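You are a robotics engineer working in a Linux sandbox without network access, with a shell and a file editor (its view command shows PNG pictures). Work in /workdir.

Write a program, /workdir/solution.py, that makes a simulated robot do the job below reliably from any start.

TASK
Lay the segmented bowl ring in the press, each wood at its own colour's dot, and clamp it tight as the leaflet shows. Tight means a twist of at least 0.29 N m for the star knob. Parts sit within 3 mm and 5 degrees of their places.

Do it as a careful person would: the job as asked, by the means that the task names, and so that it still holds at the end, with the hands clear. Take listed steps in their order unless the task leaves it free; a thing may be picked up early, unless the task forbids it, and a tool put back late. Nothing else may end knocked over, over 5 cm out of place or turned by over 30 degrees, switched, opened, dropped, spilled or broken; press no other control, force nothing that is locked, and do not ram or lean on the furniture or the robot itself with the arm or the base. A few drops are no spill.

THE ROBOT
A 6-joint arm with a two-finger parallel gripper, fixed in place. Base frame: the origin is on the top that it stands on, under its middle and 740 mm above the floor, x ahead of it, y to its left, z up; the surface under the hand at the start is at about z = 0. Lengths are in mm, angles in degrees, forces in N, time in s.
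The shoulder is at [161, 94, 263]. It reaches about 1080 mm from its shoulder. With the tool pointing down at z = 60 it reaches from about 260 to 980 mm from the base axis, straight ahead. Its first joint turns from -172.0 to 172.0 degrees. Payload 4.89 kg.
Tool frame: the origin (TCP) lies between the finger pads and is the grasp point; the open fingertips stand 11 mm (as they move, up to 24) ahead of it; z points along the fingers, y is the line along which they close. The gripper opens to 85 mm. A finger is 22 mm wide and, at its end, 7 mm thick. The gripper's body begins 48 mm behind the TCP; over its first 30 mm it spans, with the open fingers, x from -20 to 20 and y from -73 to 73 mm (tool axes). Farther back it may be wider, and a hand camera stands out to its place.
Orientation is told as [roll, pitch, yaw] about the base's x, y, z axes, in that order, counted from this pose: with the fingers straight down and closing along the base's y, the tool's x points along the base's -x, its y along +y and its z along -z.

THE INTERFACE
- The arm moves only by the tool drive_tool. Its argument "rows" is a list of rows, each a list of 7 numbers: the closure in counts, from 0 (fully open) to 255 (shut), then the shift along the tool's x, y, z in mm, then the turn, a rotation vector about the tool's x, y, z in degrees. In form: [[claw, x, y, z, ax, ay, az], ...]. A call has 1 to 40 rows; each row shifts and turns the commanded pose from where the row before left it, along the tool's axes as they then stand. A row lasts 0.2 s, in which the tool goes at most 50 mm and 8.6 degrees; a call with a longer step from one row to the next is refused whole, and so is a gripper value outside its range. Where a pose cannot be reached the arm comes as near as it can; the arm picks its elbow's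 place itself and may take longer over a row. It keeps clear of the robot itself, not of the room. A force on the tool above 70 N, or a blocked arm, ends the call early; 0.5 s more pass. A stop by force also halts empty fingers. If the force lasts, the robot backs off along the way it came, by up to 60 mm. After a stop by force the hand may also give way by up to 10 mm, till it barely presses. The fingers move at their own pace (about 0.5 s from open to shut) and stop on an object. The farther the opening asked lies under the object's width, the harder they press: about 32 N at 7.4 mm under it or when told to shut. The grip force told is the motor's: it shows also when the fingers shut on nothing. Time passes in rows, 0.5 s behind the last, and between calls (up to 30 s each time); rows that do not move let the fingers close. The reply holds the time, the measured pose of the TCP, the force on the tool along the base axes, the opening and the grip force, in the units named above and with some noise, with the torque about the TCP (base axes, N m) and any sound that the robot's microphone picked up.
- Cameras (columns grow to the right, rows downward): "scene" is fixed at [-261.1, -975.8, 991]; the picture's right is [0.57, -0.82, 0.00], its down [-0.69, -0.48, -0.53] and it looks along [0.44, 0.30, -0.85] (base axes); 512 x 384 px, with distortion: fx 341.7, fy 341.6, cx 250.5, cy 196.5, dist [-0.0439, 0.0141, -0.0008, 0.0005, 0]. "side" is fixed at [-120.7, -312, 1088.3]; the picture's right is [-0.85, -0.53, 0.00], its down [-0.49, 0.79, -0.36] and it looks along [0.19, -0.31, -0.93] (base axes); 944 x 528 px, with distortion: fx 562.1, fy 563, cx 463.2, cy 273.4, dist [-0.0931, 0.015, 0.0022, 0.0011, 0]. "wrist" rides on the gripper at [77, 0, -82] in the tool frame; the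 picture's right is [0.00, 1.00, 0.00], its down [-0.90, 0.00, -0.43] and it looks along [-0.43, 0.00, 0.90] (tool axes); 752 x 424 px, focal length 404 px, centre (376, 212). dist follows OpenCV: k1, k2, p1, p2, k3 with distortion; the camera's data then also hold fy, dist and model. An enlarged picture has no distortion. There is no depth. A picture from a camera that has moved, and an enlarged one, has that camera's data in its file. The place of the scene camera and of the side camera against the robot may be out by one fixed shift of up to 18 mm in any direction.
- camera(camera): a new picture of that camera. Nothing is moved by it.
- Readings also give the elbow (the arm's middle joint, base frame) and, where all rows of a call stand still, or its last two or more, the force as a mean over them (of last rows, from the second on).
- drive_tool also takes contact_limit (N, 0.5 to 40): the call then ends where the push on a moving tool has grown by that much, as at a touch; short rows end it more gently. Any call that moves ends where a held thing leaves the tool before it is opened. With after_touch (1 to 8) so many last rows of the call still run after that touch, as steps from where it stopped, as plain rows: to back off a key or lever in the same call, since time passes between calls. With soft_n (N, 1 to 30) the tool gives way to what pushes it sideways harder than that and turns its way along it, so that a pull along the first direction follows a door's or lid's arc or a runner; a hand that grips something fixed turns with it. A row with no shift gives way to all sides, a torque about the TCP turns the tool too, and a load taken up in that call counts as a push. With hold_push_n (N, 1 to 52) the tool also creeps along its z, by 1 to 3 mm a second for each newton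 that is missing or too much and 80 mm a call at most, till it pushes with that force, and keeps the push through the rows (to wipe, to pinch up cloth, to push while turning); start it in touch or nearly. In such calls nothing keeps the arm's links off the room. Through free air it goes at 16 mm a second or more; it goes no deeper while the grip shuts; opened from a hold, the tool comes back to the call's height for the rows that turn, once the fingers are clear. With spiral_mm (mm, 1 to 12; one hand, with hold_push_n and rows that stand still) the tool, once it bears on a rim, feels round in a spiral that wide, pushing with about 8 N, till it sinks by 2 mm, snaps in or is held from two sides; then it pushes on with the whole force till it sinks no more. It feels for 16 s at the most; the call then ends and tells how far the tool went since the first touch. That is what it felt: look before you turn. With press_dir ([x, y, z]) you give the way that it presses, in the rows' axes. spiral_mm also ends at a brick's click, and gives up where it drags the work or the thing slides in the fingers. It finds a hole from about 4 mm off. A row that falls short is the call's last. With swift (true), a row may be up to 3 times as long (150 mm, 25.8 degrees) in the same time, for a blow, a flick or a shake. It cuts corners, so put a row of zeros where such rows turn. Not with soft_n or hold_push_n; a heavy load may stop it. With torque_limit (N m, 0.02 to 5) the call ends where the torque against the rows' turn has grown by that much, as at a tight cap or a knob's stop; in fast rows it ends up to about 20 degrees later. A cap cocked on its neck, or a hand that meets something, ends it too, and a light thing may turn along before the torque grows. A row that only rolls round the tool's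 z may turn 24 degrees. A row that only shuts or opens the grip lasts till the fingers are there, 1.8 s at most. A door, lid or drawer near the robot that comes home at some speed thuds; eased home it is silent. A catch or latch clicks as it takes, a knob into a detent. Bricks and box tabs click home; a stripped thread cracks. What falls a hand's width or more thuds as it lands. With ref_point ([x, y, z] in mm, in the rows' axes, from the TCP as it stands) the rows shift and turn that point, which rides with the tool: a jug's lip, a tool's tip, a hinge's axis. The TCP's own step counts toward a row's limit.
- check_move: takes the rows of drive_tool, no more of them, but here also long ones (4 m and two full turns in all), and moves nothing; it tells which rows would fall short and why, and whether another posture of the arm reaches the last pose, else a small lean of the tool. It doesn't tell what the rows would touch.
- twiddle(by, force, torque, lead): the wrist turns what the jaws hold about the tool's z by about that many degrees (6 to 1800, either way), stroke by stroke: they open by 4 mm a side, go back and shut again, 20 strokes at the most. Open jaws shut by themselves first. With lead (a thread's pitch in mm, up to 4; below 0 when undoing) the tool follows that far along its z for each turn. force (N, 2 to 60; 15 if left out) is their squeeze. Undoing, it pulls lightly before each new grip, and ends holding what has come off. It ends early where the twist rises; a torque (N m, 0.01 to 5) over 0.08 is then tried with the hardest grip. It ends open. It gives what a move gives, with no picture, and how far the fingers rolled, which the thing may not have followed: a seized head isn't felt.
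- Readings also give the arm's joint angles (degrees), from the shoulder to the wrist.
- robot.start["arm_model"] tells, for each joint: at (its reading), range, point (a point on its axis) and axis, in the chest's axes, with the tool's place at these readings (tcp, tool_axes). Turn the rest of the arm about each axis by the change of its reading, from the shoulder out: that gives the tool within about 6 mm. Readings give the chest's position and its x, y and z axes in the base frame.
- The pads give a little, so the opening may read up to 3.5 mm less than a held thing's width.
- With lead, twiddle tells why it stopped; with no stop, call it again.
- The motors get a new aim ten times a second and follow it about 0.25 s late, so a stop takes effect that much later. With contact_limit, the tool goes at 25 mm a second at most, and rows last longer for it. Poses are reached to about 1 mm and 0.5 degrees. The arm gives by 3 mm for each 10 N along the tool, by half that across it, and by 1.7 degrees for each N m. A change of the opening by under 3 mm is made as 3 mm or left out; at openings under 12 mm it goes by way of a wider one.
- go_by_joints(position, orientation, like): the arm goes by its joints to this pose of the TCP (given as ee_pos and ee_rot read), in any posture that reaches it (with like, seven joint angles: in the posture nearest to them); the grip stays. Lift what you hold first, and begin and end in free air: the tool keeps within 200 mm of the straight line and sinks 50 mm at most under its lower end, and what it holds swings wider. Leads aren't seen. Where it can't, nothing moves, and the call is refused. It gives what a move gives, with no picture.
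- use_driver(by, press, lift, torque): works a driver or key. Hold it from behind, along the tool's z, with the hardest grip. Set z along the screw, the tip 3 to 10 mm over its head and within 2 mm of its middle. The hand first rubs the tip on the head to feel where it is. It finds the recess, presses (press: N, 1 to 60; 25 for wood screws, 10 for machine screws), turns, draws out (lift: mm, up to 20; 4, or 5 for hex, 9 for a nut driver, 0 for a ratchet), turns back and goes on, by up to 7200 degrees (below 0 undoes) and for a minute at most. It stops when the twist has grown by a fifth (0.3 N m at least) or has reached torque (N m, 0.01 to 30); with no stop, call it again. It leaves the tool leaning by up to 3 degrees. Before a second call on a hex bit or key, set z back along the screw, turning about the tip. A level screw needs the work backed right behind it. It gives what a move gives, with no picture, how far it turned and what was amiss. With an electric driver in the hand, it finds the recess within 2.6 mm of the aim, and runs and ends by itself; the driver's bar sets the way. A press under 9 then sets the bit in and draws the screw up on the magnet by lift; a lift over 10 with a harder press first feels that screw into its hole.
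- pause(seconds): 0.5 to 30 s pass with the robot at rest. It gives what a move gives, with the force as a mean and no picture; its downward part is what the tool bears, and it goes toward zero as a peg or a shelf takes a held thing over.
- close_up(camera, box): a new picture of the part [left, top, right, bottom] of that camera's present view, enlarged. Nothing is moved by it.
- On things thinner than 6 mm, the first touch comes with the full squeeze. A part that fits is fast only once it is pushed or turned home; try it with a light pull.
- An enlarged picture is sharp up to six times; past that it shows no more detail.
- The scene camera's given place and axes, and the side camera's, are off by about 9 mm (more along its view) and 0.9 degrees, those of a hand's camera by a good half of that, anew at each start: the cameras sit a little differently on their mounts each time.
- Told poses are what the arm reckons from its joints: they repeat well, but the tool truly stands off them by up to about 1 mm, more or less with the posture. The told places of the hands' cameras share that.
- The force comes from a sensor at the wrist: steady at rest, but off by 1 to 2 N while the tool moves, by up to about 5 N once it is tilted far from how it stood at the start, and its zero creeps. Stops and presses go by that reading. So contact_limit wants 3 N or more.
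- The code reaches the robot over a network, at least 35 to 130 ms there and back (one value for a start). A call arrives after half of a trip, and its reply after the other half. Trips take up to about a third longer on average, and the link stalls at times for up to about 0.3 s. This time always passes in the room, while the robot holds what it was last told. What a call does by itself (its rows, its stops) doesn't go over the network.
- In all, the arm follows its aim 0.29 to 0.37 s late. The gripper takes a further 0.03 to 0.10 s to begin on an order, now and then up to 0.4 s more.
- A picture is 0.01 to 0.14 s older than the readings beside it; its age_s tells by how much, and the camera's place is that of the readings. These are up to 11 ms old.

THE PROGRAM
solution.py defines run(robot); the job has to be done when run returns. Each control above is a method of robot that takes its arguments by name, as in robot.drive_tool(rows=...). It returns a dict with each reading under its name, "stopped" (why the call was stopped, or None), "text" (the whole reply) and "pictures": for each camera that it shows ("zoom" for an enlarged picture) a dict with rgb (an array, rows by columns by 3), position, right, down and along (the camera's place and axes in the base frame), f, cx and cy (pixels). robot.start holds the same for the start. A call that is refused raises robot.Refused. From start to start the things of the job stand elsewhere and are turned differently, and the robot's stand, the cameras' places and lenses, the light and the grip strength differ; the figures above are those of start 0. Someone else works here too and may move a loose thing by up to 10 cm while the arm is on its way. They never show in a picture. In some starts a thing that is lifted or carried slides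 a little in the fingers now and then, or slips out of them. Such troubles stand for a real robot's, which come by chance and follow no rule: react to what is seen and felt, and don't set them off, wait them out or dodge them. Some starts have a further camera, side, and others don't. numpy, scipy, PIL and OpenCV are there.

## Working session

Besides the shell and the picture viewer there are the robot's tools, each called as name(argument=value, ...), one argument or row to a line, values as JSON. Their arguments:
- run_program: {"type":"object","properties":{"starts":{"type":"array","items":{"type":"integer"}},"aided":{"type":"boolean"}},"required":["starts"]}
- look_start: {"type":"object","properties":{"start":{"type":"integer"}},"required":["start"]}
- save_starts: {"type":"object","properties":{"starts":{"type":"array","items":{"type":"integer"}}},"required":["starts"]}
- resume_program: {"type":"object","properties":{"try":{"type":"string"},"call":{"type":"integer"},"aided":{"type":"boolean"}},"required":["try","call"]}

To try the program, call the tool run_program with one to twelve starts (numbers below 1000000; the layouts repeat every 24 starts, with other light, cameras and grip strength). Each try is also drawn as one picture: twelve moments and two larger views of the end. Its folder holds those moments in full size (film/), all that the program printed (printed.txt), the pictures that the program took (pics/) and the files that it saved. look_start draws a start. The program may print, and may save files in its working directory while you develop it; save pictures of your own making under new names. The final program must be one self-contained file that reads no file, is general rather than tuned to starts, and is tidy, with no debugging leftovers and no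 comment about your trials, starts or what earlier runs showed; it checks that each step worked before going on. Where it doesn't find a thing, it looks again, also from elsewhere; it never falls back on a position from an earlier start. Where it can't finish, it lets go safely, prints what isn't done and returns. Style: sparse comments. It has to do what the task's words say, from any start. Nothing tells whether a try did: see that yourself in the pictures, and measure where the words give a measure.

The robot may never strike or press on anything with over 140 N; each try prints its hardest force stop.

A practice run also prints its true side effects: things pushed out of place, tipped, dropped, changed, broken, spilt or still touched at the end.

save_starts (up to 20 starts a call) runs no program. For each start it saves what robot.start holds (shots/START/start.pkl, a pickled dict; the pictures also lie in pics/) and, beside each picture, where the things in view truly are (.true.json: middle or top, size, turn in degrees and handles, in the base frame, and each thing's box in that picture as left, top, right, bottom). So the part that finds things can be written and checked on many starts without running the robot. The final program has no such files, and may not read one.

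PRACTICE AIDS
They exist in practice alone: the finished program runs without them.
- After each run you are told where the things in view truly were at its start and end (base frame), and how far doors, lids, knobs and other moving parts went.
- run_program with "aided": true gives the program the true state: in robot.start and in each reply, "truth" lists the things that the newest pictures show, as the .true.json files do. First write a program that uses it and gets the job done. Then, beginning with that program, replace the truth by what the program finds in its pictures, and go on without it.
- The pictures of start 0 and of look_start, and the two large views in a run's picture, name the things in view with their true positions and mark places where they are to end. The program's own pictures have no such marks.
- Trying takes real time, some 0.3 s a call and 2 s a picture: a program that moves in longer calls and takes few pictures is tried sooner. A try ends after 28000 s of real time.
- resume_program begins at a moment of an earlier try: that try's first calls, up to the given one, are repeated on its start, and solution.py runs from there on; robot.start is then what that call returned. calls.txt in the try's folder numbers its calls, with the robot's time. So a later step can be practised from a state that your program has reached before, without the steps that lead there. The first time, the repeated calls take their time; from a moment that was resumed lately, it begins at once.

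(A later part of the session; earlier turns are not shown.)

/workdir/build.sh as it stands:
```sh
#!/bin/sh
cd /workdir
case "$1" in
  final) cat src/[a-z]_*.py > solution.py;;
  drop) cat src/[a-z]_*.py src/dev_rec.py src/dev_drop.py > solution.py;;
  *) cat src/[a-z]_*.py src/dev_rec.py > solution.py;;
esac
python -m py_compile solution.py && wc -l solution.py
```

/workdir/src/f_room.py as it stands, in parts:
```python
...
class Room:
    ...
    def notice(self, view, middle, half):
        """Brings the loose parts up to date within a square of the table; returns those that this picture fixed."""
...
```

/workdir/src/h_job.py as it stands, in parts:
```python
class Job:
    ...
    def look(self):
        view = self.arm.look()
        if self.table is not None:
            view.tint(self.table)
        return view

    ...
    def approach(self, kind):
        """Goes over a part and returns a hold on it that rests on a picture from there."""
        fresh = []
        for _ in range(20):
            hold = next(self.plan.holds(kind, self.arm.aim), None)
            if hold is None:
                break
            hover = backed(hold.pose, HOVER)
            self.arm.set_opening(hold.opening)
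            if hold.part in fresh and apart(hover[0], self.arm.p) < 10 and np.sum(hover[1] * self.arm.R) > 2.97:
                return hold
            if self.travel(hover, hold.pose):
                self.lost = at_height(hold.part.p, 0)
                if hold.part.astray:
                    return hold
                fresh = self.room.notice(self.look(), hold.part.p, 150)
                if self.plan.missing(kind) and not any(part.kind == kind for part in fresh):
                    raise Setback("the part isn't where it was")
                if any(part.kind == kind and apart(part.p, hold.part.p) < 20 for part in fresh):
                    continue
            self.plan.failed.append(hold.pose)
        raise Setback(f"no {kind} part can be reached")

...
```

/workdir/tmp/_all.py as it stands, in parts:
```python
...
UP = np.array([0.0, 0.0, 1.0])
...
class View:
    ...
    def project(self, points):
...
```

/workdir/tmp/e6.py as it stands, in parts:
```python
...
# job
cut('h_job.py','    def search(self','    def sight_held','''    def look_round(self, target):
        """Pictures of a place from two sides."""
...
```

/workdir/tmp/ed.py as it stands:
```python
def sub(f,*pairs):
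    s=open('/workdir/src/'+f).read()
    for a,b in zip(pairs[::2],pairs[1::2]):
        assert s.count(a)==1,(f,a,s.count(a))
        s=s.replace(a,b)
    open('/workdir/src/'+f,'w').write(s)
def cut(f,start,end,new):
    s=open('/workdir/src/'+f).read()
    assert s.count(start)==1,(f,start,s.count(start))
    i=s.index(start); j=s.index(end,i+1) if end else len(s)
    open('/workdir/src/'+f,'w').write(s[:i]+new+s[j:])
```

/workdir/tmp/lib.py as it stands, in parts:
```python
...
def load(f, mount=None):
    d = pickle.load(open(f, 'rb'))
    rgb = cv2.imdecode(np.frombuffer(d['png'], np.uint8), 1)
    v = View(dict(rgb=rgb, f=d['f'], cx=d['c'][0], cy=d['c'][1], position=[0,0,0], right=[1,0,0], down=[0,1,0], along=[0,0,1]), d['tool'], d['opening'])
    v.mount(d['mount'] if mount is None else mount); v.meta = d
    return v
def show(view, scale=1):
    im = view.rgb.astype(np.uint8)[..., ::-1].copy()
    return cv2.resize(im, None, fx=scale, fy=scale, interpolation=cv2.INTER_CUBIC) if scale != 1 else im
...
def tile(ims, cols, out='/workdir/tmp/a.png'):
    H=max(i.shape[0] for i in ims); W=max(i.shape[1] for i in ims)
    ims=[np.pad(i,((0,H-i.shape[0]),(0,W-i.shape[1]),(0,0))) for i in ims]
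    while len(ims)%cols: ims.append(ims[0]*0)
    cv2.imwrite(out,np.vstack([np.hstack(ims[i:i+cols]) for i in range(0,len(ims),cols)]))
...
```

```bash
cd /workdir; awk '{n=substr($1,2)+0; if(n>=259&&n<=340)print}' runs/021_start40/log.txt | grep -v "\] look" | cut -c1-200 | head -40; cat tmp/t27.py; cd tmp; python - <<'E'
from lib import *
for n in range(46,56):
    v=load(f'/workdir/runs/021_start40/v_{n:03d}.pkl'); print(n, v.tool[0], v.tool[1][:,2], v.tool[1][:,0], v.opening, [(p['kind'],p['p'].round().tolist()) for p in v.meta['parts']][:4])
E
```

```text
[259 396s] insert -> None 
[262 399s] notice -> [maple[ 460.  -852.4   11. ] y109 s0.55; maple[ 339.1 -878.3   11. ] y22 s0.62] 
[265 401s] notice -> [maple[ 460.  -852.5   11. ] y109 s0.56; maple[ 339.  -878.4   11. ] y22 s0.62] 
[268 403s] notice -> [maple[ 460.  -852.5   11. ] y109 s0.55; maple[ 339.  -878.4   11. ] y22 s0.62] 
[271 405s] notice -> [maple[ 460.1 -852.2   11. ] y109 s0.55; maple[ 339.  -878.2   11. ] y22 s0.61] 
[274 407s] notice -> [maple[ 460.2 -852.3   11. ] y110 s0.55; maple[ 339.  -878.3   11. ] y22 s0.61] 
[277 409s] notice -> [maple[ 460.4 -852.3   11. ] y109 s0.55; maple[ 339.2 -878.2   11. ] y22 s0.61] 
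[280 411s] notice -> [maple[ 460.3 -852.4   11. ] y109 s0.55; maple[ 339.2 -878.3   11. ] y22 s0.61] 
[283 413s] notice -> [maple[ 460.3 -852.4   11. ] y109 s0.55; maple[ 339.2 -878.3   11. ] y22 s0.61] 
[286 415s] notice -> [maple[ 460.3 -852.4   11. ] y109 s0.56; maple[ 339.2 -878.3   11. ] y22 s0.61] 
[289 417s] notice -> [maple[ 460.3 -852.4   11. ] y109 s0.57; maple[ 339.2 -878.4   11. ] y22 s0.62] 
[292 419s] notice -> [maple[ 460.3 -852.3   11. ] y109 s0.56; maple[ 339.1 -878.4   11. ] y22 s0.61] 
[295 421s] notice -> [maple[ 460.3 -852.2   11. ] y109 s0.54; maple[ 339.1 -878.3   11. ] y22 s0.61] 
[298 423s] notice -> [maple[ 460.3 -852.3   11. ] y109 s0.55; maple[ 339.2 -878.3   11. ] y22 s0.62] 
[301 425s] notice -> [maple[ 460.3 -852.4   11. ] y109 s0.56; maple[ 339.2 -878.4   11. ] y22 s0.61] 
[304 427s] notice -> [maple[ 460.3 -852.3   11. ] y109 s0.57; maple[ 339.1 -878.3   11. ] y22 s0.61] 
[307 429s] notice -> [maple[ 460.2 -852.3   11. ] y109 s0.57; maple[ 339.2 -878.3   11. ] y22 s0.62] 
[310 431s] notice -> [maple[ 460.4 -852.5   11. ] y109 s0.55; maple[ 339.2 -878.3   11. ] y22 s0.61] 
[313 433s] notice -> [maple[ 460.3 -852.5   11. ] y109 s0.55; maple[ 339.2 -878.4   11. ] y22 s0.61] 
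[316 435s] notice -> [maple[ 460.3 -852.4   11. ] y109 s0.57; maple[ 339.2 -878.2   11. ] y22 s0.61] 
[319 437s] notice -> [maple[ 460.3 -852.4   11. ] y109 s0.57; maple[ 339.2 -878.3   11. ] y22 s0.62] 
[319 437s] approach raised Setback('no maple part can be reached')
[322 439s] notice -> [maple[ 460.3 -852.4   11. ] y109 s0.57; maple[ 339.2 -878.3   11. ] y22 s0.61] 
[325 441s] notice -> [maple[ 460.3 -852.5   11. ] y109 s0.55; maple[ 339.1 -878.3   11. ] y22 s0.61] 
[328 443s] notice -> [maple[ 460.3 -852.6   11. ] y108 s0.55; maple[ 339.1 -878.3   11. ] y22 s0.62] 
[331 445s] notice -> [maple[ 460.3 -852.3   11. ] y109 s0.56; maple[ 339.  -878.2   11. ] y22 s0.61] 
[334 447s] notice -> [maple[ 460.1 -852.2   11. ] y109 s0.56; maple[ 339.  -878.2   11. ] y22 s0.61] 
[337 449s] notice -> [maple[ 460.2 -852.2   11. ] y109 s0.57; maple[ 339.  -878.2   11. ] y22 s0.61] 
[340 451s] notice -> [maple[ 460.1 -852.4   11. ] y109 s0.57; maple[ 339.1 -878.2   11. ] y22 s0.61] 
from lib import *
def room_of(run, s):
    k=pickle.load(open(f'/workdir/runs/{run}/known.pkl','rb'))
    kin=Kinematics({'arm_model':k['model'],'chest position':k['chest']})
    room=Room(kin); room.press=Press.__new__(Press); vars(room.press).update(k['press'])
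    room.leaflet=Leaflet.__new__(Leaflet); vars(room.leaflet).update(k['leaflet']); room.clutter=k['clutter']; room.area=k['area']
    return room
def why(room,pose,sph,without=None):
    p,R=pose[0][None],pose[1][None]
    ok,arm=room.kin.solve(p,R)
    pts=np.concatenate([p[:, None] + sph[:, :3] @ R.transpose(0, 2, 1), arm], 1)[0]
    gaps=room.distance(pts,without)-np.r_[sph[:,3],np.full(arm.shape[1],ARM_RADIUS)]
    i=np.argsort(gaps)[:4]
    return ok,[(int(j-len(sph)) if j>=len(sph) else 'h%d'%j,round(float(gaps[j]),1),pts[j].round().tolist()) for j in i]
if __name__=='__main__':
    room=room_of('017_start37',37)
    print(room.leaflet.p, bearing(room.leaflet.R[:,0]), room.leaflet.corners(0))
    d=pickle.load(open('/workdir/runs/017_start37/v_057.pkl','rb'))
    hover=d['tool']; pose=backed(hover,-HOVER); part=Part('maple',np.array([544.9,-829.9,11]),turn(107*UP))
    hold=Hold(part,pose,24,49,False); now=raised(pose,LIFT)
    print(pose, room.kin.roll(*pose))
    for q in (pose,now,backed(now,45),backed(now,90),hover): print(why(room,q,hold.spheres()))
    plan=Planner(room)
    for k in range(12):
        if k!=9: room.placed[k]=Part('maple',*room.press.slot(k))
    print(room.press.woods, room.free_spots(part))
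    rests=list(plan.rests(hold,now)); print(len(rests))
    for r in rests[:3]:
        t=time.time(); print(r[0], room.kin.roll(*r), next(room.routes(now,raised(r,LIFT+10),hold.spheres(),True),None), time.time()-t)
46 [ 332.  -862.4  101.8] [ 0.08 -0.19 -0.98] [ 0.37 -0.91  0.2 ] 39.6 [('disc', [340.0, -332.0, 16.0]), ('knob', [106.0, -418.0, 12.0]), ('maple', [339.0, -879.0, 11.0]), ('maple', [460.0, -853.0, 11.0])]
47 [ 332.  -862.4  101.9] [ 0.08 -0.19 -0.98] [ 0.37 -0.91  0.2 ] 39.6 [('disc', [340.0, -332.0, 16.0]), ('knob', [106.0, -418.0, 12.0]), ('maple', [339.0, -879.0, 11.0]), ('maple', [460.0, -852.0, 11.0])]
48 [ 332.  -862.4  102. ] [ 0.08 -0.19 -0.98] [ 0.37 -0.91  0.2 ] 39.6 [('disc', [340.0, -332.0, 16.0]), ('knob', [106.0, -418.0, 12.0]), ('maple', [339.0, -879.0, 11.0]), ('maple', [460.0, -853.0, 11.0])]
49 [ 333. -862.  102.] [ 0.08 -0.19 -0.98] [ 0.37 -0.91  0.2 ] 39.6 [('disc', [340.0, -332.0, 16.0]), ('knob', [106.0, -418.0, 12.0]), ('maple', [339.0, -879.0, 11.0]), ('maple', [460.0, -852.0, 11.0])]
50 [ 333. -862.  102.] [ 0.08 -0.19 -0.98] [ 0.37 -0.91  0.2 ] 39.6 [('disc', [340.0, -332.0, 16.0]), ('knob', [106.0, -418.0, 12.0]), ('maple', [339.0, -879.0, 11.0]), ('maple', [460.0, -852.0, 11.0])]
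51 [ 332.2 -862.4  102.1] [ 0.08 -0.19 -0.98] [ 0.37 -0.91  0.2 ] 39.6 [('disc', [340.0, -332.0, 16.0]), ('knob', [106.0, -418.0, 12.0]), ('maple', [339.0, -879.0, 11.0]), ('maple', [460.0, -852.0, 11.0])]
52 [ 332.2 -862.4  102.1] [ 0.08 -0.19 -0.98] [ 0.37 -0.91  0.2 ] 39.6 [('disc', [340.0, -332.0, 16.0]), ('knob', [106.0, -418.0, 12.0]), ('maple', [339.0, -879.0, 11.0]), ('maple', [460.0, -852.0, 11.0])]
53 [ 332.2 -862.4  102.1] [ 0.08 -0.19 -0.98] [ 0.37 -0.91  0.2 ] 39.6 [('disc', [340.0, -332.0, 16.0]), ('knob', [106.0, -418.0, 12.0]), ('maple', [339.0, -879.0, 11.0]), ('maple', [460.0, -852.0, 11.0])]
54 [ 332.4 -862.4  102. ] [ 0.08 -0.19 -0.98] [ 0.37 -0.9   0.21] 39.6 [('disc', [340.0, -332.0, 16.0]), ('knob', [106.0, -418.0, 12.0]), ('maple', [339.0, -879.0, 11.0]), ('maple', [460.0, -852.0, 11.0])]
55 [ 332.3 -862.5  102.1] [ 0.08 -0.19 -0.98] [ 0.37 -0.9   0.21] 39.6 [('disc', [340.0, -332.0, 16.0]), ('knob', [106.0, -418.0, 12.0]), ('maple', [339.0, -879.0, 11.0]), ('maple', [460.0, -852.0, 11.0])]
```

```bash
cd /workdir/tmp; python - <<'E'
from ed import *
sub('h_job.py', """                fresh = self.room.notice(self.look(), hold.part.p, 150)
""", """                hold.part.score = hold.part.scale = 0.0  # the picture from here outranks all earlier ones
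                fresh = self.room.notice(self.look(), hold.part.p, 150)
""")
E
cd ..; ./build.sh drop; grep -h "ring" runs/021_*/log.txt | awk '{print $5}' | sort -n | head -5; grep -h "tamp" runs/021_*/log.txt; grep -h -B1 "tamp" runs/021_*/log.txt | grep feel
```

```text
1593 solution.py
0.51
0.53
0.53
0.54
0.54
[460 690s] tamp [ 300.5 -539.6  105.9] -> True 
[207 305s] tamp [ 312.4 -626.3   40. ] -> True 
[437 642s] tamp [ 250.1 -590.   106.3] -> True 
[415 648s] tamp [ 249.4 -589.8  105.9] -> True 
[412 670s] tamp [ 300.1 -490.6  106.6] -> True 
[439 673s] tamp [ 300.5 -489.9  106. ] -> True 
[459 689s] feel [ 300.4 -539.5  124.6] 10.0 -> stopped at [ 300.4 -539.4  129.6] F[0.7 0.6 0.6]
[206 304s] feel [ 312.1 -626.1   58.7] 10.0 -> stopped at [ 312.2 -626.1   64.1] F[0.4 0.3 1.7]
[436 640s] feel [ 250.1 -589.5  125. ] 10.0 -> stopped at [ 250.1 -589.5  129.5] F[0.7 0.6 0.3]
[414 647s] feel [ 249.5 -589.9  124.6] 10.0 -> stopped at [ 249.5 -589.9  129.3] F[ 0.4 -0.5  1. ]
[411 669s] feel [ 300.7 -490.6  125.3] 10.0 -> stopped at [ 300.7 -490.6  130.3] F[-0.8  1.2  1.1]
[438 672s] feel [ 300.6 -490.   124.7] 10.0 -> stopped at [ 300.6 -489.9  129.7] F[ 0.2 -0.9  1.8]
```

run_program(
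  starts=[40,49,50,51,52,53],
  aided=true,
)

```text
start 40: the program ran to its end; ended at 245 s after 154 calls; force stops 0; side effects: none; picture: runs/022_start40/film.png
truly, at the start (base frame, mm): maple segment middle [203.0, -832.0, 11.0], turned 23.0 degrees; walnut segment middle [105.0, -743.0, 11.0], turned -65.0 degrees; maple segment middle [340.0, -878.0, 11.0], turned 22.0 degrees; padauk segment middle [392.0, -762.0, 11.0], turned -18.0 degrees; maple segment middle [275.0, -767.0, 11.0], turned -19.0 degrees; walnut segment middle [212.0, -983.0, 11.0], turned 171.0 degrees; maple segment middle [281.0, -846.0, 11.0], turned 8.0 degrees; padauk segment middle [34.0, -637.0, 11.0], turned 163.0 degrees; maple segment middle [169.0, -765.0, 11.0], turned 90.0 degrees; walnut segment middle [90.0, -870.0, 11.0], turned -136.0 degrees; maple segment middle [460.0, -853.0, 11.0], turned 109.0 degrees; padauk segment middle [371.0, -944.0, 11.0], turned 11.0 degrees; pressure disc middle [341.0, -332.0, 16.0], turned 175.0 degrees; steel collar middle [215.0, -380.0, 5.0], turned 25.0 degrees; star knob middle [107.0, -417.0, 12.0], turned 159.0 degrees; segment press leaflet middle [547.0, -584.0, 133.0], turned -89.0 degrees
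truly, at the end (base frame, mm): maple segment middle [203.0, -832.0, 11.0], turned 23.0 degrees; walnut segment middle [105.0, -743.0, 11.0], turned -65.0 degrees; maple segment middle [340.0, -878.0, 11.0], turned 22.0 degrees; padauk segment middle [323.0, -590.0, 29.0], turned 0.0 degrees; maple segment middle [275.0, -767.0, 11.0], turned -19.0 degrees; walnut segment middle [212.0, -983.0, 11.0], turned 171.0 degrees; maple segment middle [281.0, -846.0, 11.0], turned 8.0 degrees; padauk segment middle [213.0, -653.0, 29.0], turned -120.0 degrees; maple segment middle [169.0, -765.0, 11.0], turned 90.0 degrees; walnut segment middle [90.0, -870.0, 11.0], turned -136.0 degrees; maple segment middle [460.0, -853.0, 11.0], turned 109.0 degrees; padauk segment middle [161.0, -678.0, 29.0], turned 61.0 degrees; pressure disc middle [341.0, -332.0, 16.0], turned 175.0 degrees; steel collar middle [215.0, -380.0, 5.0], turned 25.0 degrees; star knob middle [107.0, -417.0, 12.0], turned 159.0 degrees; segment press leaflet middle [547.0, -584.0, 133.0], turned -89.0 degrees
padauk: the part slipped out
padauk: the part slipped out
padauk: the part slipped out
^^^^^^^
  File "solution.py", line 903, in notice
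    for part in sorted(seen + unseen, key=lambda part: -part.astray - part.score - 0.1 * part.scale):
                ~~~~~~^^^^^^^^^^^^^^^^^^^^^^^^^^^^^^^^^^^^^^^^^^^^^^^^^^^^^^^^^^^^^^^^^^^^^^^^^^^^^^
  File "solution.py", line 903, in <lambda>
    for part in sorted(seen + unseen, key=lambda part: -part.astray - part.score - 0.1 * part.scale):
                                                       ^^^^^^^^^^^^
TypeError: The numpy boolean negative, the `-` operator, is not supported, use the `~` operator or the logical_not function instead.

end: tight=False placed=2 t=245s calls=154 pics=29 cpu=62

start 49: the program ran to its end; ended at 218 s after 118 calls; force stops 0; side effects: none; picture: runs/022_start49/film.png
truly, at the start (base frame, mm): maple segment middle [277.0, -713.0, 11.0], turned 13.0 degrees; walnut segment middle [185.0, -708.0, 11.0], turned -157.0 degrees; maple segment middle [350.0, -798.0, 11.0], turned 91.0 degrees; padauk segment middle [365.0, -635.0, 11.0], turned 115.0 degrees; maple segment middle [306.0, -579.0, 11.0], turned 80.0 degrees; walnut segment middle [282.0, -783.0, 11.0], turned -180.0 degrees; maple segment middle [385.0, -697.0, 11.0], turned 21.0 degrees; padauk segment middle [132.0, -514.0, 11.0], turned 92.0 degrees; maple segment middle [176.0, -599.0, 11.0], turned 39.0 degrees; walnut segment middle [272.0, -897.0, 11.0], turned 165.0 degrees; maple segment middle [525.0, -801.0, 11.0], turned 31.0 degrees; padauk segment middle [223.0, -790.0, 11.0], turned -18.0 degrees; pressure disc middle [375.0, -115.0, 16.0], turned 76.0 degrees; steel collar middle [123.0, -425.0, 5.0], turned -56.0 degrees; star knob middle [72.0, -274.0, 12.0], turned -127.0 degrees
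truly, at the end (base frame, mm): maple segment middle [277.0, -713.0, 11.0], turned 13.0 degrees; walnut segment middle [185.0, -708.0, 11.0], turned -157.0 degrees; maple segment middle [350.0, -798.0, 11.0], turned 91.0 degrees; padauk segment middle [374.0, -440.0, 29.0], turned 0.0 degrees; maple segment middle [306.0, -579.0, 11.0], turned 80.0 degrees; walnut segment middle [282.0, -783.0, 11.0], turned -180.0 degrees; maple segment middle [385.0, -697.0, 11.0], turned 21.0 degrees; padauk segment middle [264.0, -376.0, 29.0], turned 120.0 degrees; maple segment middle [176.0, -599.0, 11.0], turned 39.0 degrees; walnut segment middle [272.0, -897.0, 11.0], turned 165.0 degrees; maple segment middle [525.0, -801.0, 11.0], turned 31.0 degrees; padauk segment middle [247.0, -549.0, 30.0], turned 109.0 degrees; pressure disc middle [375.0, -115.0, 16.0], turned 76.0 degrees; steel collar middle [123.0, -425.0, 5.0], turned -56.0 degrees; star knob middle [72.0, -274.0, 12.0], turned -127.0 degrees; segment press leaflet middle [591.0, -440.0, 133.0], turned -90.0 degrees
padauk: the part wasn't gripped
padauk: the part slipped out
Stopped: there is no free spot for the padauk part. Not done: 1 x padauk, 3 x walnut, 6 x maple, 1 x disc, 1 x collar, 1 x knob, the tightening.
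end: tight=False placed=2 t=218s calls=118 pics=22 cpu=58

start 50: the program ran to its end; ended at 323 s after 220 calls; force stops 0; side effects: none; picture: runs/022_start50/film.png
truly, at the start (base frame, mm): maple segment middle [164.0, -867.0, 11.0], turned -19.0 degrees; walnut segment middle [49.0, -764.0, 11.0], turned 77.0 degrees; maple segment middle [416.0, -857.0, 11.0], turned 166.0 degrees; padauk segment middle [388.0, -769.0, 11.0], turned -64.0 degrees; maple segment middle [267.0, -776.0, 11.0], turned -123.0 degrees; walnut segment middle [253.0, -964.0, 11.0], turned -29.0 degrees; maple segment middle [259.0, -855.0, 11.0], turned 11.0 degrees; padauk segment middle [47.0, -698.0, 11.0], turned 38.0 degrees; maple segment middle [205.0, -783.0, 11.0], turned 4.0 degrees; walnut segment middle [183.0, -988.0, 11.0], turned 107.0 degrees; maple segment middle [350.0, -835.0, 11.0], turned 91.0 degrees; padauk segment middle [314.0, -941.0, 11.0], turned -25.0 degrees; pressure disc middle [297.0, -256.0, 16.0], turned 95.0 degrees; steel collar middle [47.0, -520.0, 5.0], turned -57.0 degrees; star knob middle [77.0, -447.0, 12.0], turned -119.0 degrees; green pencil middle [369.0, -115.0, 86.0], turned 90.0 degrees
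truly, at the end (base frame, mm): maple segment middle [164.0, -867.0, 11.0], turned -19.0 degrees; walnut segment middle [286.0, -527.0, 29.0], turned 60.0 degrees; maple segment middle [416.0, -857.0, 11.0], turned 166.0 degrees; padauk segment middle [214.0, -653.0, 29.0], turned -119.0 degrees; maple segment middle [251.0, -662.0, 29.0], turned -90.0 degrees; walnut segment middle [287.0, -652.0, 29.0], turned -59.0 degrees; maple segment middle [259.0, -855.0, 11.0], turned 11.0 degrees; padauk segment middle [213.0, -526.0, 29.0], turned 120.0 degrees; maple segment middle [313.0, -625.0, 29.0], turned -30.0 degrees; walnut segment middle [177.0, -590.0, 29.0], turned -180.0 degrees; maple segment middle [350.0, -835.0, 11.0], turned 91.0 degrees; padauk segment middle [323.0, -589.0, 29.0], turned 0.0 degrees; pressure disc middle [297.0, -256.0, 16.0], turned 95.0 degrees; steel collar middle [47.0, -520.0, 5.0], turned -57.0 degrees; star knob middle [77.0, -447.0, 12.0], turned -119.0 degrees; segment press leaflet middle [541.0, -590.0, 133.0], turned -90.0 degrees
maple: the part slipped out
^^^^^^^
  File "solution.py", line 903, in notice
    for part in sorted(seen + unseen, key=lambda part: -part.astray - part.score - 0.1 * part.scale):
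                ~~~~~~^^^^^^^^^^^^^^^^^^^^^^^^^^^^^^^^^^^^^^^^^^^^^^^^^^^^^^^^^^^^^^^^^^^^^^^^^^^^^^
  File "solution.py", line 903, in <lambda>
    for part in sorted(seen + unseen, key=lambda part: -part.astray - part.score - 0.1 * part.scale):
                                                       ^^^^^^^^^^^^
TypeError: The numpy boolean negative, the `-` operator, is not supported, use the `~` operator or the logical_not function instead.

end: tight=False placed=7 t=323s calls=220 pics=38 cpu=63

start 51: the program ran to its end; ended at 482 s after 260 calls; force stops 0; side effects: none; picture: runs/022_start51/film.png
truly, at the start (base frame, mm): maple segment middle [268.0, -740.0, 11.0], turned 69.0 degrees; walnut segment middle [178.0, -739.0, 11.0], turned 17.0 degrees; maple segment middle [423.0, -801.0, 11.0], turned 54.0 degrees; padauk segment middle [386.0, -740.0, 11.0], turned -75.0 degrees; maple segment middle [327.0, -725.0, 11.0], turned -5.0 degrees; walnut segment middle [133.0, -840.0, 11.0], turned -23.0 degrees; maple segment middle [321.0, -805.0, 11.0], turned -171.0 degrees; padauk segment middle [137.0, -673.0, 11.0], turned 41.0 degrees; maple segment middle [273.0, -685.0, 11.0], turned 93.0 degrees; walnut segment middle [190.0, -860.0, 11.0], turned -5.0 degrees; maple segment middle [529.0, -859.0, 11.0], turned -136.0 degrees; padauk segment middle [317.0, -927.0, 11.0], turned -18.0 degrees; pressure disc middle [273.0, -267.0, 16.0], turned 168.0 degrees; steel collar middle [102.0, -423.0, 5.0], turned 115.0 degrees; star knob middle [18.0, -397.0, 12.0], turned 100.0 degrees; green pencil middle [419.0, -65.0, 86.0], turned 90.0 degrees
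truly, at the end (base frame, mm): maple segment middle [275.0, -741.0, 11.0], turned 73.0 degrees; walnut segment middle [337.0, -477.0, 29.0], turned 60.0 degrees; maple segment middle [423.0, -801.0, 11.0], turned 54.0 degrees; padauk segment middle [263.0, -602.0, 29.0], turned -120.0 degrees; maple segment middle [327.0, -725.0, 11.0], turned -5.0 degrees; walnut segment middle [283.0, -653.0, 29.0], turned -86.0 degrees; maple segment middle [321.0, -805.0, 11.0], turned -171.0 degrees; padauk segment middle [373.0, -541.0, 29.0], turned 0.0 degrees; maple segment middle [275.0, -682.0, 11.0], turned 94.0 degrees; walnut segment middle [190.0, -860.0, 11.0], turned -5.0 degrees; maple segment middle [529.0, -859.0, 11.0], turned -136.0 degrees; padauk segment middle [264.0, -477.0, 29.0], turned 120.0 degrees; pressure disc middle [273.0, -267.0, 16.0], turned 168.0 degrees; steel collar middle [102.0, -423.0, 5.0], turned 115.0 degrees; star knob middle [18.0, -397.0, 12.0], turned 100.0 degrees; segment press leaflet middle [591.0, -498.0, 133.0], turned -89.0 degrees
padauk: the part slipped out
padauk: the part slipped out
walnut: the part slipped out
walnut: the part wasn't gripped
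walnut: the part slipped out
walnut: the part slipped out
walnut: the part wasn't gripped
walnut: the part wasn't gripped
^^^^^^^
  File "solution.py", line 903, in notice
    for part in sorted(seen + unseen, key=lambda part: -part.astray - part.score - 0.1 * part.scale):
                ~~~~~~^^^^^^^^^^^^^^^^^^^^^^^^^^^^^^^^^^^^^^^^^^^^^^^^^^^^^^^^^^^^^^^^^^^^^^^^^^^^^^
  File "solution.py", line 903, in <lambda>
    for part in sorted(seen + unseen, key=lambda part: -part.astray - part.score - 0.1 * part.scale):
                                                       ^^^^^^^^^^^^
TypeError: The numpy boolean negative, the `-` operator, is not supported, use the `~` operator or the logical_not function instead.

end: tight=False placed=4 t=482s calls=260 pics=50 cpu=126

start 52: the program ran to its end; ended at 354 s after 238 calls; force stops 0; side effects: none; picture: runs/022_start52/film.png
truly, at the start (base frame, mm): maple segment middle [235.0, -827.0, 11.0], turned 178.0 degrees; walnut segment middle [162.0, -850.0, 11.0], turned 32.0 degrees; maple segment middle [452.0, -736.0, 11.0], turned -24.0 degrees; padauk segment middle [389.0, -734.0, 11.0], turned -55.0 degrees; maple segment middle [317.0, -714.0, 11.0], turned -1.0 degrees; walnut segment middle [290.0, -993.0, 11.0], turned -166.0 degrees; maple segment middle [335.0, -826.0, 11.0], turned 32.0 degrees; padauk segment middle [69.0, -662.0, 11.0], turned 36.0 degrees; maple segment middle [134.0, -687.0, 11.0], turned -133.0 degrees; walnut segment middle [80.0, -886.0, 11.0], turned 126.0 degrees; maple segment middle [464.0, -906.0, 11.0], turned -115.0 degrees; padauk segment middle [359.0, -907.0, 11.0], turned 89.0 degrees; pressure disc middle [360.0, -306.0, 16.0], turned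 -164.0 degrees; steel collar middle [456.0, -585.0, 5.0], turned 175.0 degrees; star knob middle [186.0, -351.0, 12.0], turned 86.0 degrees; segment press leaflet middle [591.0, -540.0, 133.0], turned -90.0 degrees
truly, at the end (base frame, mm): maple segment middle [235.0, -827.0, 11.0], turned 178.0 degrees; walnut segment middle [336.0, -477.0, 29.0], turned 60.0 degrees; maple segment middle [363.0, -576.0, 29.0], turned -30.0 degrees; padauk segment middle [263.0, -603.0, 29.0], turned -121.0 degrees; maple segment middle [483.0, -596.0, 16.0], turned -3.0 degrees; walnut segment middle [336.0, -603.0, 29.0], turned -60.0 degrees; maple segment middle [335.0, -826.0, 11.0], turned 32.0 degrees; padauk segment middle [264.0, -477.0, 29.0], turned 120.0 degrees; maple segment middle [134.0, -687.0, 11.0], turned -133.0 degrees; walnut segment middle [228.0, -540.0, 29.0], turned 180.0 degrees; maple segment middle [464.0, -906.0, 11.0], turned -115.0 degrees; padauk segment middle [373.0, -540.0, 29.0], turned 0.0 degrees; pressure disc middle [360.0, -306.0, 16.0], turned -164.0 degrees; steel collar middle [456.0, -585.0, 5.0], turned 175.0 degrees; star knob middle [186.0, -351.0, 12.0], turned 86.0 degrees; segment press leaflet middle [591.0, -540.0, 133.0], turned -90.0 degrees
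padauk: the part slipped out
Stopped: row 1 steps farther than a row can; nothing moved. Not done: 5 x maple, 1 x disc, 1 x collar, 1 x knob, the tightening.
end: tight=False placed=7 t=354s calls=238 pics=42 cpu=53

start 53: the program ran to its end; ended at 479 s after 290 calls; force stops 0; side effects: none; picture: runs/022_start53/film.png
truly, at the start (base frame, mm): maple segment middle [388.0, -760.0, 11.0], turned 33.0 degrees; walnut segment middle [121.0, -766.0, 11.0], turned -95.0 degrees; maple segment middle [461.0, -741.0, 11.0], turned 41.0 degrees; padauk segment middle [426.0, -648.0, 11.0], turned -125.0 degrees; maple segment middle [295.0, -673.0, 11.0], turned 6.0 degrees; walnut segment middle [281.0, -935.0, 11.0], turned -127.0 degrees; maple segment middle [295.0, -789.0, 11.0], turned 23.0 degrees; padauk segment middle [118.0, -608.0, 11.0], turned -37.0 degrees; maple segment middle [236.0, -712.0, 11.0], turned 111.0 degrees; walnut segment middle [235.0, -840.0, 11.0], turned -153.0 degrees; maple segment middle [572.0, -877.0, 11.0], turned 90.0 degrees; padauk segment middle [378.0, -862.0, 11.0], turned -121.0 degrees; pressure disc middle [373.0, -246.0, 16.0], turned -17.0 degrees; steel collar middle [134.0, -434.0, 5.0], turned 174.0 degrees; star knob middle [150.0, -251.0, 12.0], turned -69.0 degrees
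truly, at the end (base frame, mm): maple segment middle [301.0, -417.0, 29.0], turned 90.0 degrees; walnut segment middle [337.0, -553.0, 29.0], turned -60.0 degrees; maple segment middle [363.0, -454.0, 29.0], turned 30.0 degrees; padauk segment middle [264.0, -553.0, 29.0], turned -120.0 degrees; maple segment middle [364.0, -526.0, 29.0], turned -30.0 degrees; walnut segment middle [337.0, -427.0, 29.0], turned 60.0 degrees; maple segment middle [300.0, -563.0, 29.0], turned -90.0 degrees; padauk segment middle [373.0, -490.0, 29.0], turned 0.0 degrees; maple segment middle [236.0, -454.0, 29.0], turned 150.0 degrees; walnut segment middle [228.0, -490.0, 29.0], turned -180.0 degrees; maple segment middle [452.0, -600.0, 12.0], turned 77.0 degrees; padauk segment middle [264.0, -426.0, 29.0], turned 120.0 degrees; pressure disc middle [373.0, -246.0, 16.0], turned -17.0 degrees; steel collar middle [134.0, -434.0, 5.0], turned 174.0 degrees; star knob middle [150.0, -251.0, 12.0], turned -69.0 degrees; segment press leaflet middle [596.0, -483.0, 133.0], turned -90.0 degrees
padauk: the part wasn't gripped
maple: the part slipped out
Stopped: there is no free spot for the maple part. Not done: 1 x maple, 1 x disc, 1 x collar, 1 x knob, the tightening.
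end: tight=False placed=11 t=479s calls=290 pics=51 cpu=79
```

```bash
cd /workdir; for s in 40 49 50 51 52 53; do echo "== $s"; awk '/DROP/{n=0;f=1} f&&n<9&&!/\] look|notice ->|search|fit sight/{print; n++}' runs/022_start$s/log.txt | cut -c1-200 | grep -v "^ *File\|^    \|Traceback" | head -50; done
```

```text
== 40
[59 93s] DROP near padauk [ 123.  -645.7   76.5]
[61 95s] insert raised Setback('the part slipped out')
[67 105s] notice_fallen -> padauk[  89.2 -641.8   11. ] y-171 s0.72 true-est [ 0.8 -0.2  0. ] yaw -1 tilt 0
[70 116s] approach padauk -> Hold(padauk[  89.4 -642.1   11. ] y-172 s0.73 tcp[  89.4 -642.1   31.8] lean0 w24/40 direct=True) true-est [0.6 0.1 0. ] yaw -0 tilt 0
[73 122s] feel [  89.4 -642.1   31.8] -> None at [  89.5 -642.7   30.9] F[-0.2 -0.1  0.7]
[76 125s] pick -> None width 24.1
[82 131s] DROP slot padauk [ 209.4 -660.2   62.3]
[84 134s] feel [ 209.4 -660.4   56.9] 6.0 -> dropped at [ 209.7 -660.4  110.1] F[-0.2  0.1 -0.3]
[84 134s] insert raised Setback('the part slipped out')
[90 143s] notice_fallen -> padauk[ 209.5 -658.3   32.8] y-120 s0.76 TILT20 true-est [ 0.5  0.3 -0.8] yaw -1 tilt 19
[92 158s] approach padauk -> Hold(padauk[ 209.5 -658.3   32.8] y-120 s0.76 TILT20 tcp[ 205.4 -663.8   56.9] lean9 w44/60 direct=False) true-est [ 0.5  0.3 -0.8] yaw -1 tilt 19
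[94 163s] feel [ 205.4 -663.8   56.9] -> None at [ 206.  -664.1   56.3] F[-0.1  0.1  0.9]
[96 166s] pick -> None width 43.6
[99 171s] feel [  36.1 -676.7   25. ] 6.0 -> stopped at [  36.1 -677.1   31.8] F[-0.3  0.2  1.5]
[100 172s] feel [  36.1 -677.1   25. ] 6.0 -> stopped at [  36.  -677.1   31.8] F[-0.5  0.3  1.5]
[146 234s] DROP way padauk [ 167.8 -659.7  114.4]
[148 236s] insert raised Setback('the part slipped out')
[154 245s] notice_fallen -> padauk[ 161.  -678.6   30.4] y61 s0.77 true-est [ 0.   0.6 -1.4] yaw 0 tilt 0
== 49
[98 169s] DROP near padauk [ 264.7 -503.8   84.2]
[100 171s] insert raised Setback('the part slipped out')
[106 185s] notice_fallen -> padauk[ 246.9 -552.3   31.2] y-34 s0.71 TILT90 true-est [ 0.1  0.3 -1.2] yaw 130 tilt 90
[108 202s] approach padauk -> Hold(padauk[ 246.9 -552.3   31.2] y-34 s0.71 TILT90 tcp[ 243.1 -560.1   43.3] lean43 w45/61 direct=False) true-est [ 0.1  0.3 -1.2] yaw 130 tilt 90
[112 209s] feel [ 243.1 -560.1   43.3] -> None at [ 243.2 -560.8   43.7] F[-0.1 -0.5  0.3]
[114 211s] pick -> None width 42.8
[114 211s] set_down raised Trouble('there is no free spot for the padauk part')
[114 211s] set_down raised Trouble('there is no free spot for the padauk part')
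[115 214s] feel [ 243. -560.    0.] 6.0 -> stopped at [ 242.9 -560.1   45.4] F[-0.5  0.   2.1]
== 50
[212 308s] DROP hover maple [ 251.1 -670.7   74.4]
[214 310s] insert raised Setback('the part slipped out')
[220 323s] notice_fallen -> maple[ 249.7 -665.1   34.9] y-89 s0.57 true-est [ 1.3  3.1 -5.9] yaw -1 tilt 0
== 51
[42 75s] DROP hover padauk [ 261.3 -609.4   75.8]
[44 78s] insert raised Setback('the part slipped out')
[50 87s] notice_fallen -> padauk[ 263.8 -601.5   28.7] y-120 s0.71 true-est [-0.8 -0.5  0.3] yaw -0 tilt 0
[56 112s]    ring padauk 0.70 [-1.5 -0.  -0.5]
[59 115s] approach padauk -> Hold(padauk[ 138.1 -672.1   11. ] y41 s0.76 tcp[ 138.1 -672.1   31.8] lean0 w24/40 direct=True) true-est [-1.1 -0.9  0. ] yaw 0 tilt 0
[64 125s] feel [ 138.1 -672.1   31.8] -> None at [ 138.  -671.7   30.7] F[-0.6 -0.4  0.2]
[67 127s] pick -> None width 23.9
[70 131s] DROP near padauk [ 211.4 -515.1  103.2]
[72 133s] insert raised Setback('the part slipped out')
[78 141s] notice_fallen -> None None
[84 162s]    ring padauk 0.70 [-1.8  0.  -0.8]
[87 165s] approach padauk -> Hold(padauk[  48.4 -551.2   11. ] y-43 s0.70 tcp[  48.4 -551.2   31.8] lean0 w24/40 direct=True) true-est [-1.4 -0.8  0. ] yaw 0 tilt 180
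[89 170s] feel [  48.4 -551.2   31.8] -> None at [  48.5 -551.4   31. ] F[-1.1  0.3  0.6]
[92 173s] pick -> None width 23.9
[97 181s] feel [ 381.8 -539.2   57. ] 6.0 -> None at [ 381.8 -539.4   57. ] F[-0.7  0.7  0.6]
[98 182s] feel [ 373.8 -539.2   57. ] 12.0 -> None at [ 373.5 -539.7   56.8] F[-0.4  0.3  0.3]
[145 251s] DROP near walnut [ 312.  -631.7   81.6]
[147 253s] insert raised Setback('the part slipped out')
[153 261s] notice_fallen -> walnut[ 253.3 -710.8   24.8] y-90 s0.64 TILT48 true-est [-1.3 -0.2  0.2] yaw -0 tilt 48
[155 274s] approach walnut -> Hold(walnut[ 253.3 -710.8   24.8] y-90 s0.64 TILT48 tcp[ 241.  -719.9   41.6] lean39 w24/40 direct=False) true-est [-1.3 -0.2  0.2] yaw -0 tilt 48
[157 279s] feel [ 241.  -719.9   41.6] -> stopped at [ 238.  -723.3   47.2] F[0.6 1.2 1.3]
[159 282s] pick raised Setback("the part wasn't gripped")
[165 295s] notice_fallen -> walnut[ 252.  -707.4   22.3] y-74 s0.58 TILT49 true-est [-1.  -0.6  1.7] yaw 1 tilt 47
[167 310s] approach walnut -> Hold(walnut[ 252.  -707.4   22.3] y-74 s0.58 TILT49 tcp[ 248.4 -717.8   45.2] lean7 w45/61 direct=False) true-est [-1.  -0.6  1.7] yaw 1 tilt 47
[171 317s] feel [ 248.4 -717.8   45.2] -> None at [ 248.1 -718.    45.7] F[-0.8  0.2  0.1]
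[226 401s] DROP near walnut [ 337.3 -602.6   84. ]
[228 403s] insert raised Setback('the part slipped out')
[234 416s] notice_fallen -> walnut[ 284.6 -663.6   26.8] y-86 s0.60 TILT33 true-est [-0.6 -0.4  1.2] yaw -0 tilt 32
[236 429s] approach walnut -> Hold(walnut[ 284.6 -663.6   26.8] y-86 s0.60 TILT33 tcp[ 284.2 -675.1   44.2] lean33 w24/40 direct=False) true-est [-0.6 -0.4  1.2] yaw -0 tilt 32
[238 434s] feel [ 284.2 -675.1   44.2] -> stopped at [ 283.7 -681.8   54.8] F[-0.4  0.1  1. ]
[240 436s] pick raised Setback("the part wasn't gripped")
[246 449s] notice_fallen -> walnut[ 284.7 -663.4   26.2] y-86 s0.58 TILT36 true-est [-0.7 -0.6  1.8] yaw -1 tilt 36
[248 464s] approach walnut -> Hold(walnut[ 284.7 -663.4   26.2] y-86 s0.58 TILT36 tcp[ 281.2 -676.9   44.2] lean39 w24/40 direct=False) true-est [-0.7 -0.6  1.8] yaw -1 tilt 36
[252 471s] feel [ 281.2 -676.9   44.2] -> stopped at [ 278.2 -684.8   56.5] F[0.4 0.5 1.1]
== 52
[43 75s] DROP way padauk [ 128.8 -518.9   83. ]
[45 77s] insert raised Setback('the part slipped out')
[51 86s] notice_fallen -> padauk[  80.5 -532.3   11. ] y62 s0.73 true-est [-0.5  0.3  0. ] yaw 0 tilt 0
[54 95s] approach padauk -> Hold(padauk[ 390.  -734.2   11. ] y-56 s0.74 tcp[ 390.  -734.2   31.8] lean0 w24/40 direct=True) true-est [-1.   0.2  0. ] yaw 1 tilt 0
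[56 101s] feel [ 390.  -734.2   31.8] -> None at [ 390.  -734.1   31.4] F[ 0.2 -0.6  0.4]
[59 103s] pick -> None width 24.0
[64 110s] feel [ 260.  -609.9   57.2] 6.0 -> None at [ 259.9 -610.6   57.2] F[-0.1  0.2 -0.2]
[65 111s] feel [ 264.1 -603.    57.2] 12.0 -> None at [ 263.6 -603.3   57.2] F[-0.5 -0.1 -0.1]
[66 112s] feel [ 264.1 -603.    46.2] 6.0 -> stopped at [ 263.7 -602.9   49.2] F[ 0.6 -0.1  1.5]
== 53
[272 433s] DROP way maple [ 418.5 -673.4   78.9]
[274 435s] set_down raised Setback('the part slipped out')
[280 446s] notice_fallen -> maple[ 451.3 -599.5   13. ] y-2 s0.68 TILT89 true-est [ 0.7  0.5 -1. ] yaw 90 tilt 90
[282 464s] approach maple -> Hold(maple[ 451.3 -599.5   13. ] y-2 s0.68 TILT89 tcp[ 443.4 -599.2   45.4] lean41 w45/61 direct=False) true-est [ 0.7  0.5 -1. ] yaw 90 tilt 90
[284 469s] feel [ 443.4 -599.2   45.4] -> None at [ 443.5 -598.9   45.3] F[ 0.2 -0.6  1. ]
[286 472s] pick -> None width 45.0
[286 472s] set_down raised Trouble('there is no free spot for the maple part')
[286 472s] set_down raised Trouble('there is no free spot for the maple part')
[287 475s] feel [ 443.6 -598.9    0. ] 6.0 -> stopped at [ 443.3 -598.8   45.8] F[ 0.9 -0.9  1.7]
```

```bash
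cd /workdir; tail -12 runs/022_start52/log.txt | cut -c1-220; tail -3 runs/022_start52/calls.txt | cut -c1-300; cd tmp; cat > t33.py <<'E'
from lib import *
run=sys.argv[1]; ims=[]
for n in sys.argv[2:]:
    v=load(f'/workdir/runs/{run}/v_{int(n):03d}.pkl'); w=pickle.load(open(f'/workdir/runs/{run}/v_{int(n)+2:03d}.pkl','rb'))
    ims.append(v)
out=[]
for v in ims:
    px=v.project(v.meta['lost']+15*UP).astype(int); im=show(v,2); im=(255*(im/255)**0.7).astype(np.uint8)
    im=np.pad(im,((260,260),(260,260),(0,0))); out.append(im[px[1]*2:px[1]*2+520,px[0]*2:px[0]*2+520])
tile(out,len(out) if len(out)<4 else (len(out)+1)//2)
E
grep "look" ../runs/022_start51/log.txt | awk '{n=substr($1,2)+0; if(n>=145&&n<=260)print}' | cut -c1-60
```

```text
[224 332s] look 41 approach_step_work
[224 332s] notice -> [maple[ 335.1 -827.7   11. ] y31 s0.59; maple[ 317.2 -714.7   11. ] y-2 s0.61] 
[224 332s] approach maple -> Hold(maple[ 317.2 -714.7   11. ] y-2 s0.61 tcp[ 317.2 -714.7   31.8] lean0 w24/40 direct=True) true-est [-0.2  0.7  0. ] yaw 1 tilt 0
[226 338s] feel [ 317.2 -714.7   31.8] -> None at [ 317.3 -714.9   31.5] F[0.4 0.  0.5]
[228 339s] look 42 sight_held_pick__pick
[228 339s]    fit sight_held 0.49 shift [ 0.9 -0.  -0.5] turn [0. 0. 0.] true-est [-0.2 -0.2 -0.5] yaw 1 tilt 0
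[228 339s]    fit sight_held 0.48 shift [ 0.7 -0.   0.1] turn [ 0.  -4.5 -0. ] true-est [-0.2 -0.   0.1] yaw 1 tilt 0
[229 341s] pick -> None width 24.0
[231 344s] STOP stopped in row 10: the held thing left the tool; the commanded pose is now the measured one [392.1, -558.0, 84.0] 0.0
[232 344s] drive_tool REFUSED row 1 steps farther than a row can; nothing moved
[235 350s] feel [ 300.6 -740.    25.4] 6.0 -> None at [ 300.4 -739.7   26. ] F[0.1 0.2 0.3]
[237 352s] set_down -> None 
235 350.9 s drive_tool
236 352.2 s drive_tool
237 353.8 s drive_tool
[150 255s] look 32 look_at_<genexpr>_<genexpr>_look_round
[153 261s] look 33 look_at_<genexpr>_<genexpr>_look_round
[162 289s] look 34 look_at_<genexpr>_<genexpr>_look_round
[165 295s] look 35 look_at_<genexpr>_<genexpr>_look_round
[182 333s] look 36 approach_step_work
[188 343s] look 37 sight_held_pick__pick
[192 349s] look 38 sight_held_check_hold_insert
[203 363s] look 39 approach_step_work
[207 370s] look 40 sight_held_pick__pick
[211 373s] look 41 look_at_<genexpr>_<genexpr>_look_round
[214 379s] look 42 look_at_<genexpr>_<genexpr>_look_round
[217 388s] look 43 approach_step_work
[222 396s] look 44 sight_held_pick__pick
[231 410s] look 45 look_at_<genexpr>_<genexpr>_look_round
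[234 416s] look 46 look_at_<genexpr>_<genexpr>_look_round
[243 443s] look 47 look_at_<genexpr>_<genexpr>_look_round
[246 449s] look 48 look_at_<genexpr>_<genexpr>_look_round
[257 476s] look 49 look_at_<genexpr>_<genexpr>_look_round
[260 482s] look 50 look_at_<genexpr>_<genexpr>_look_round
```

```bash
cd /workdir/tmp; python t33.py 022_start51 32 33 45 46 47 48
```

```text
(no output)
```

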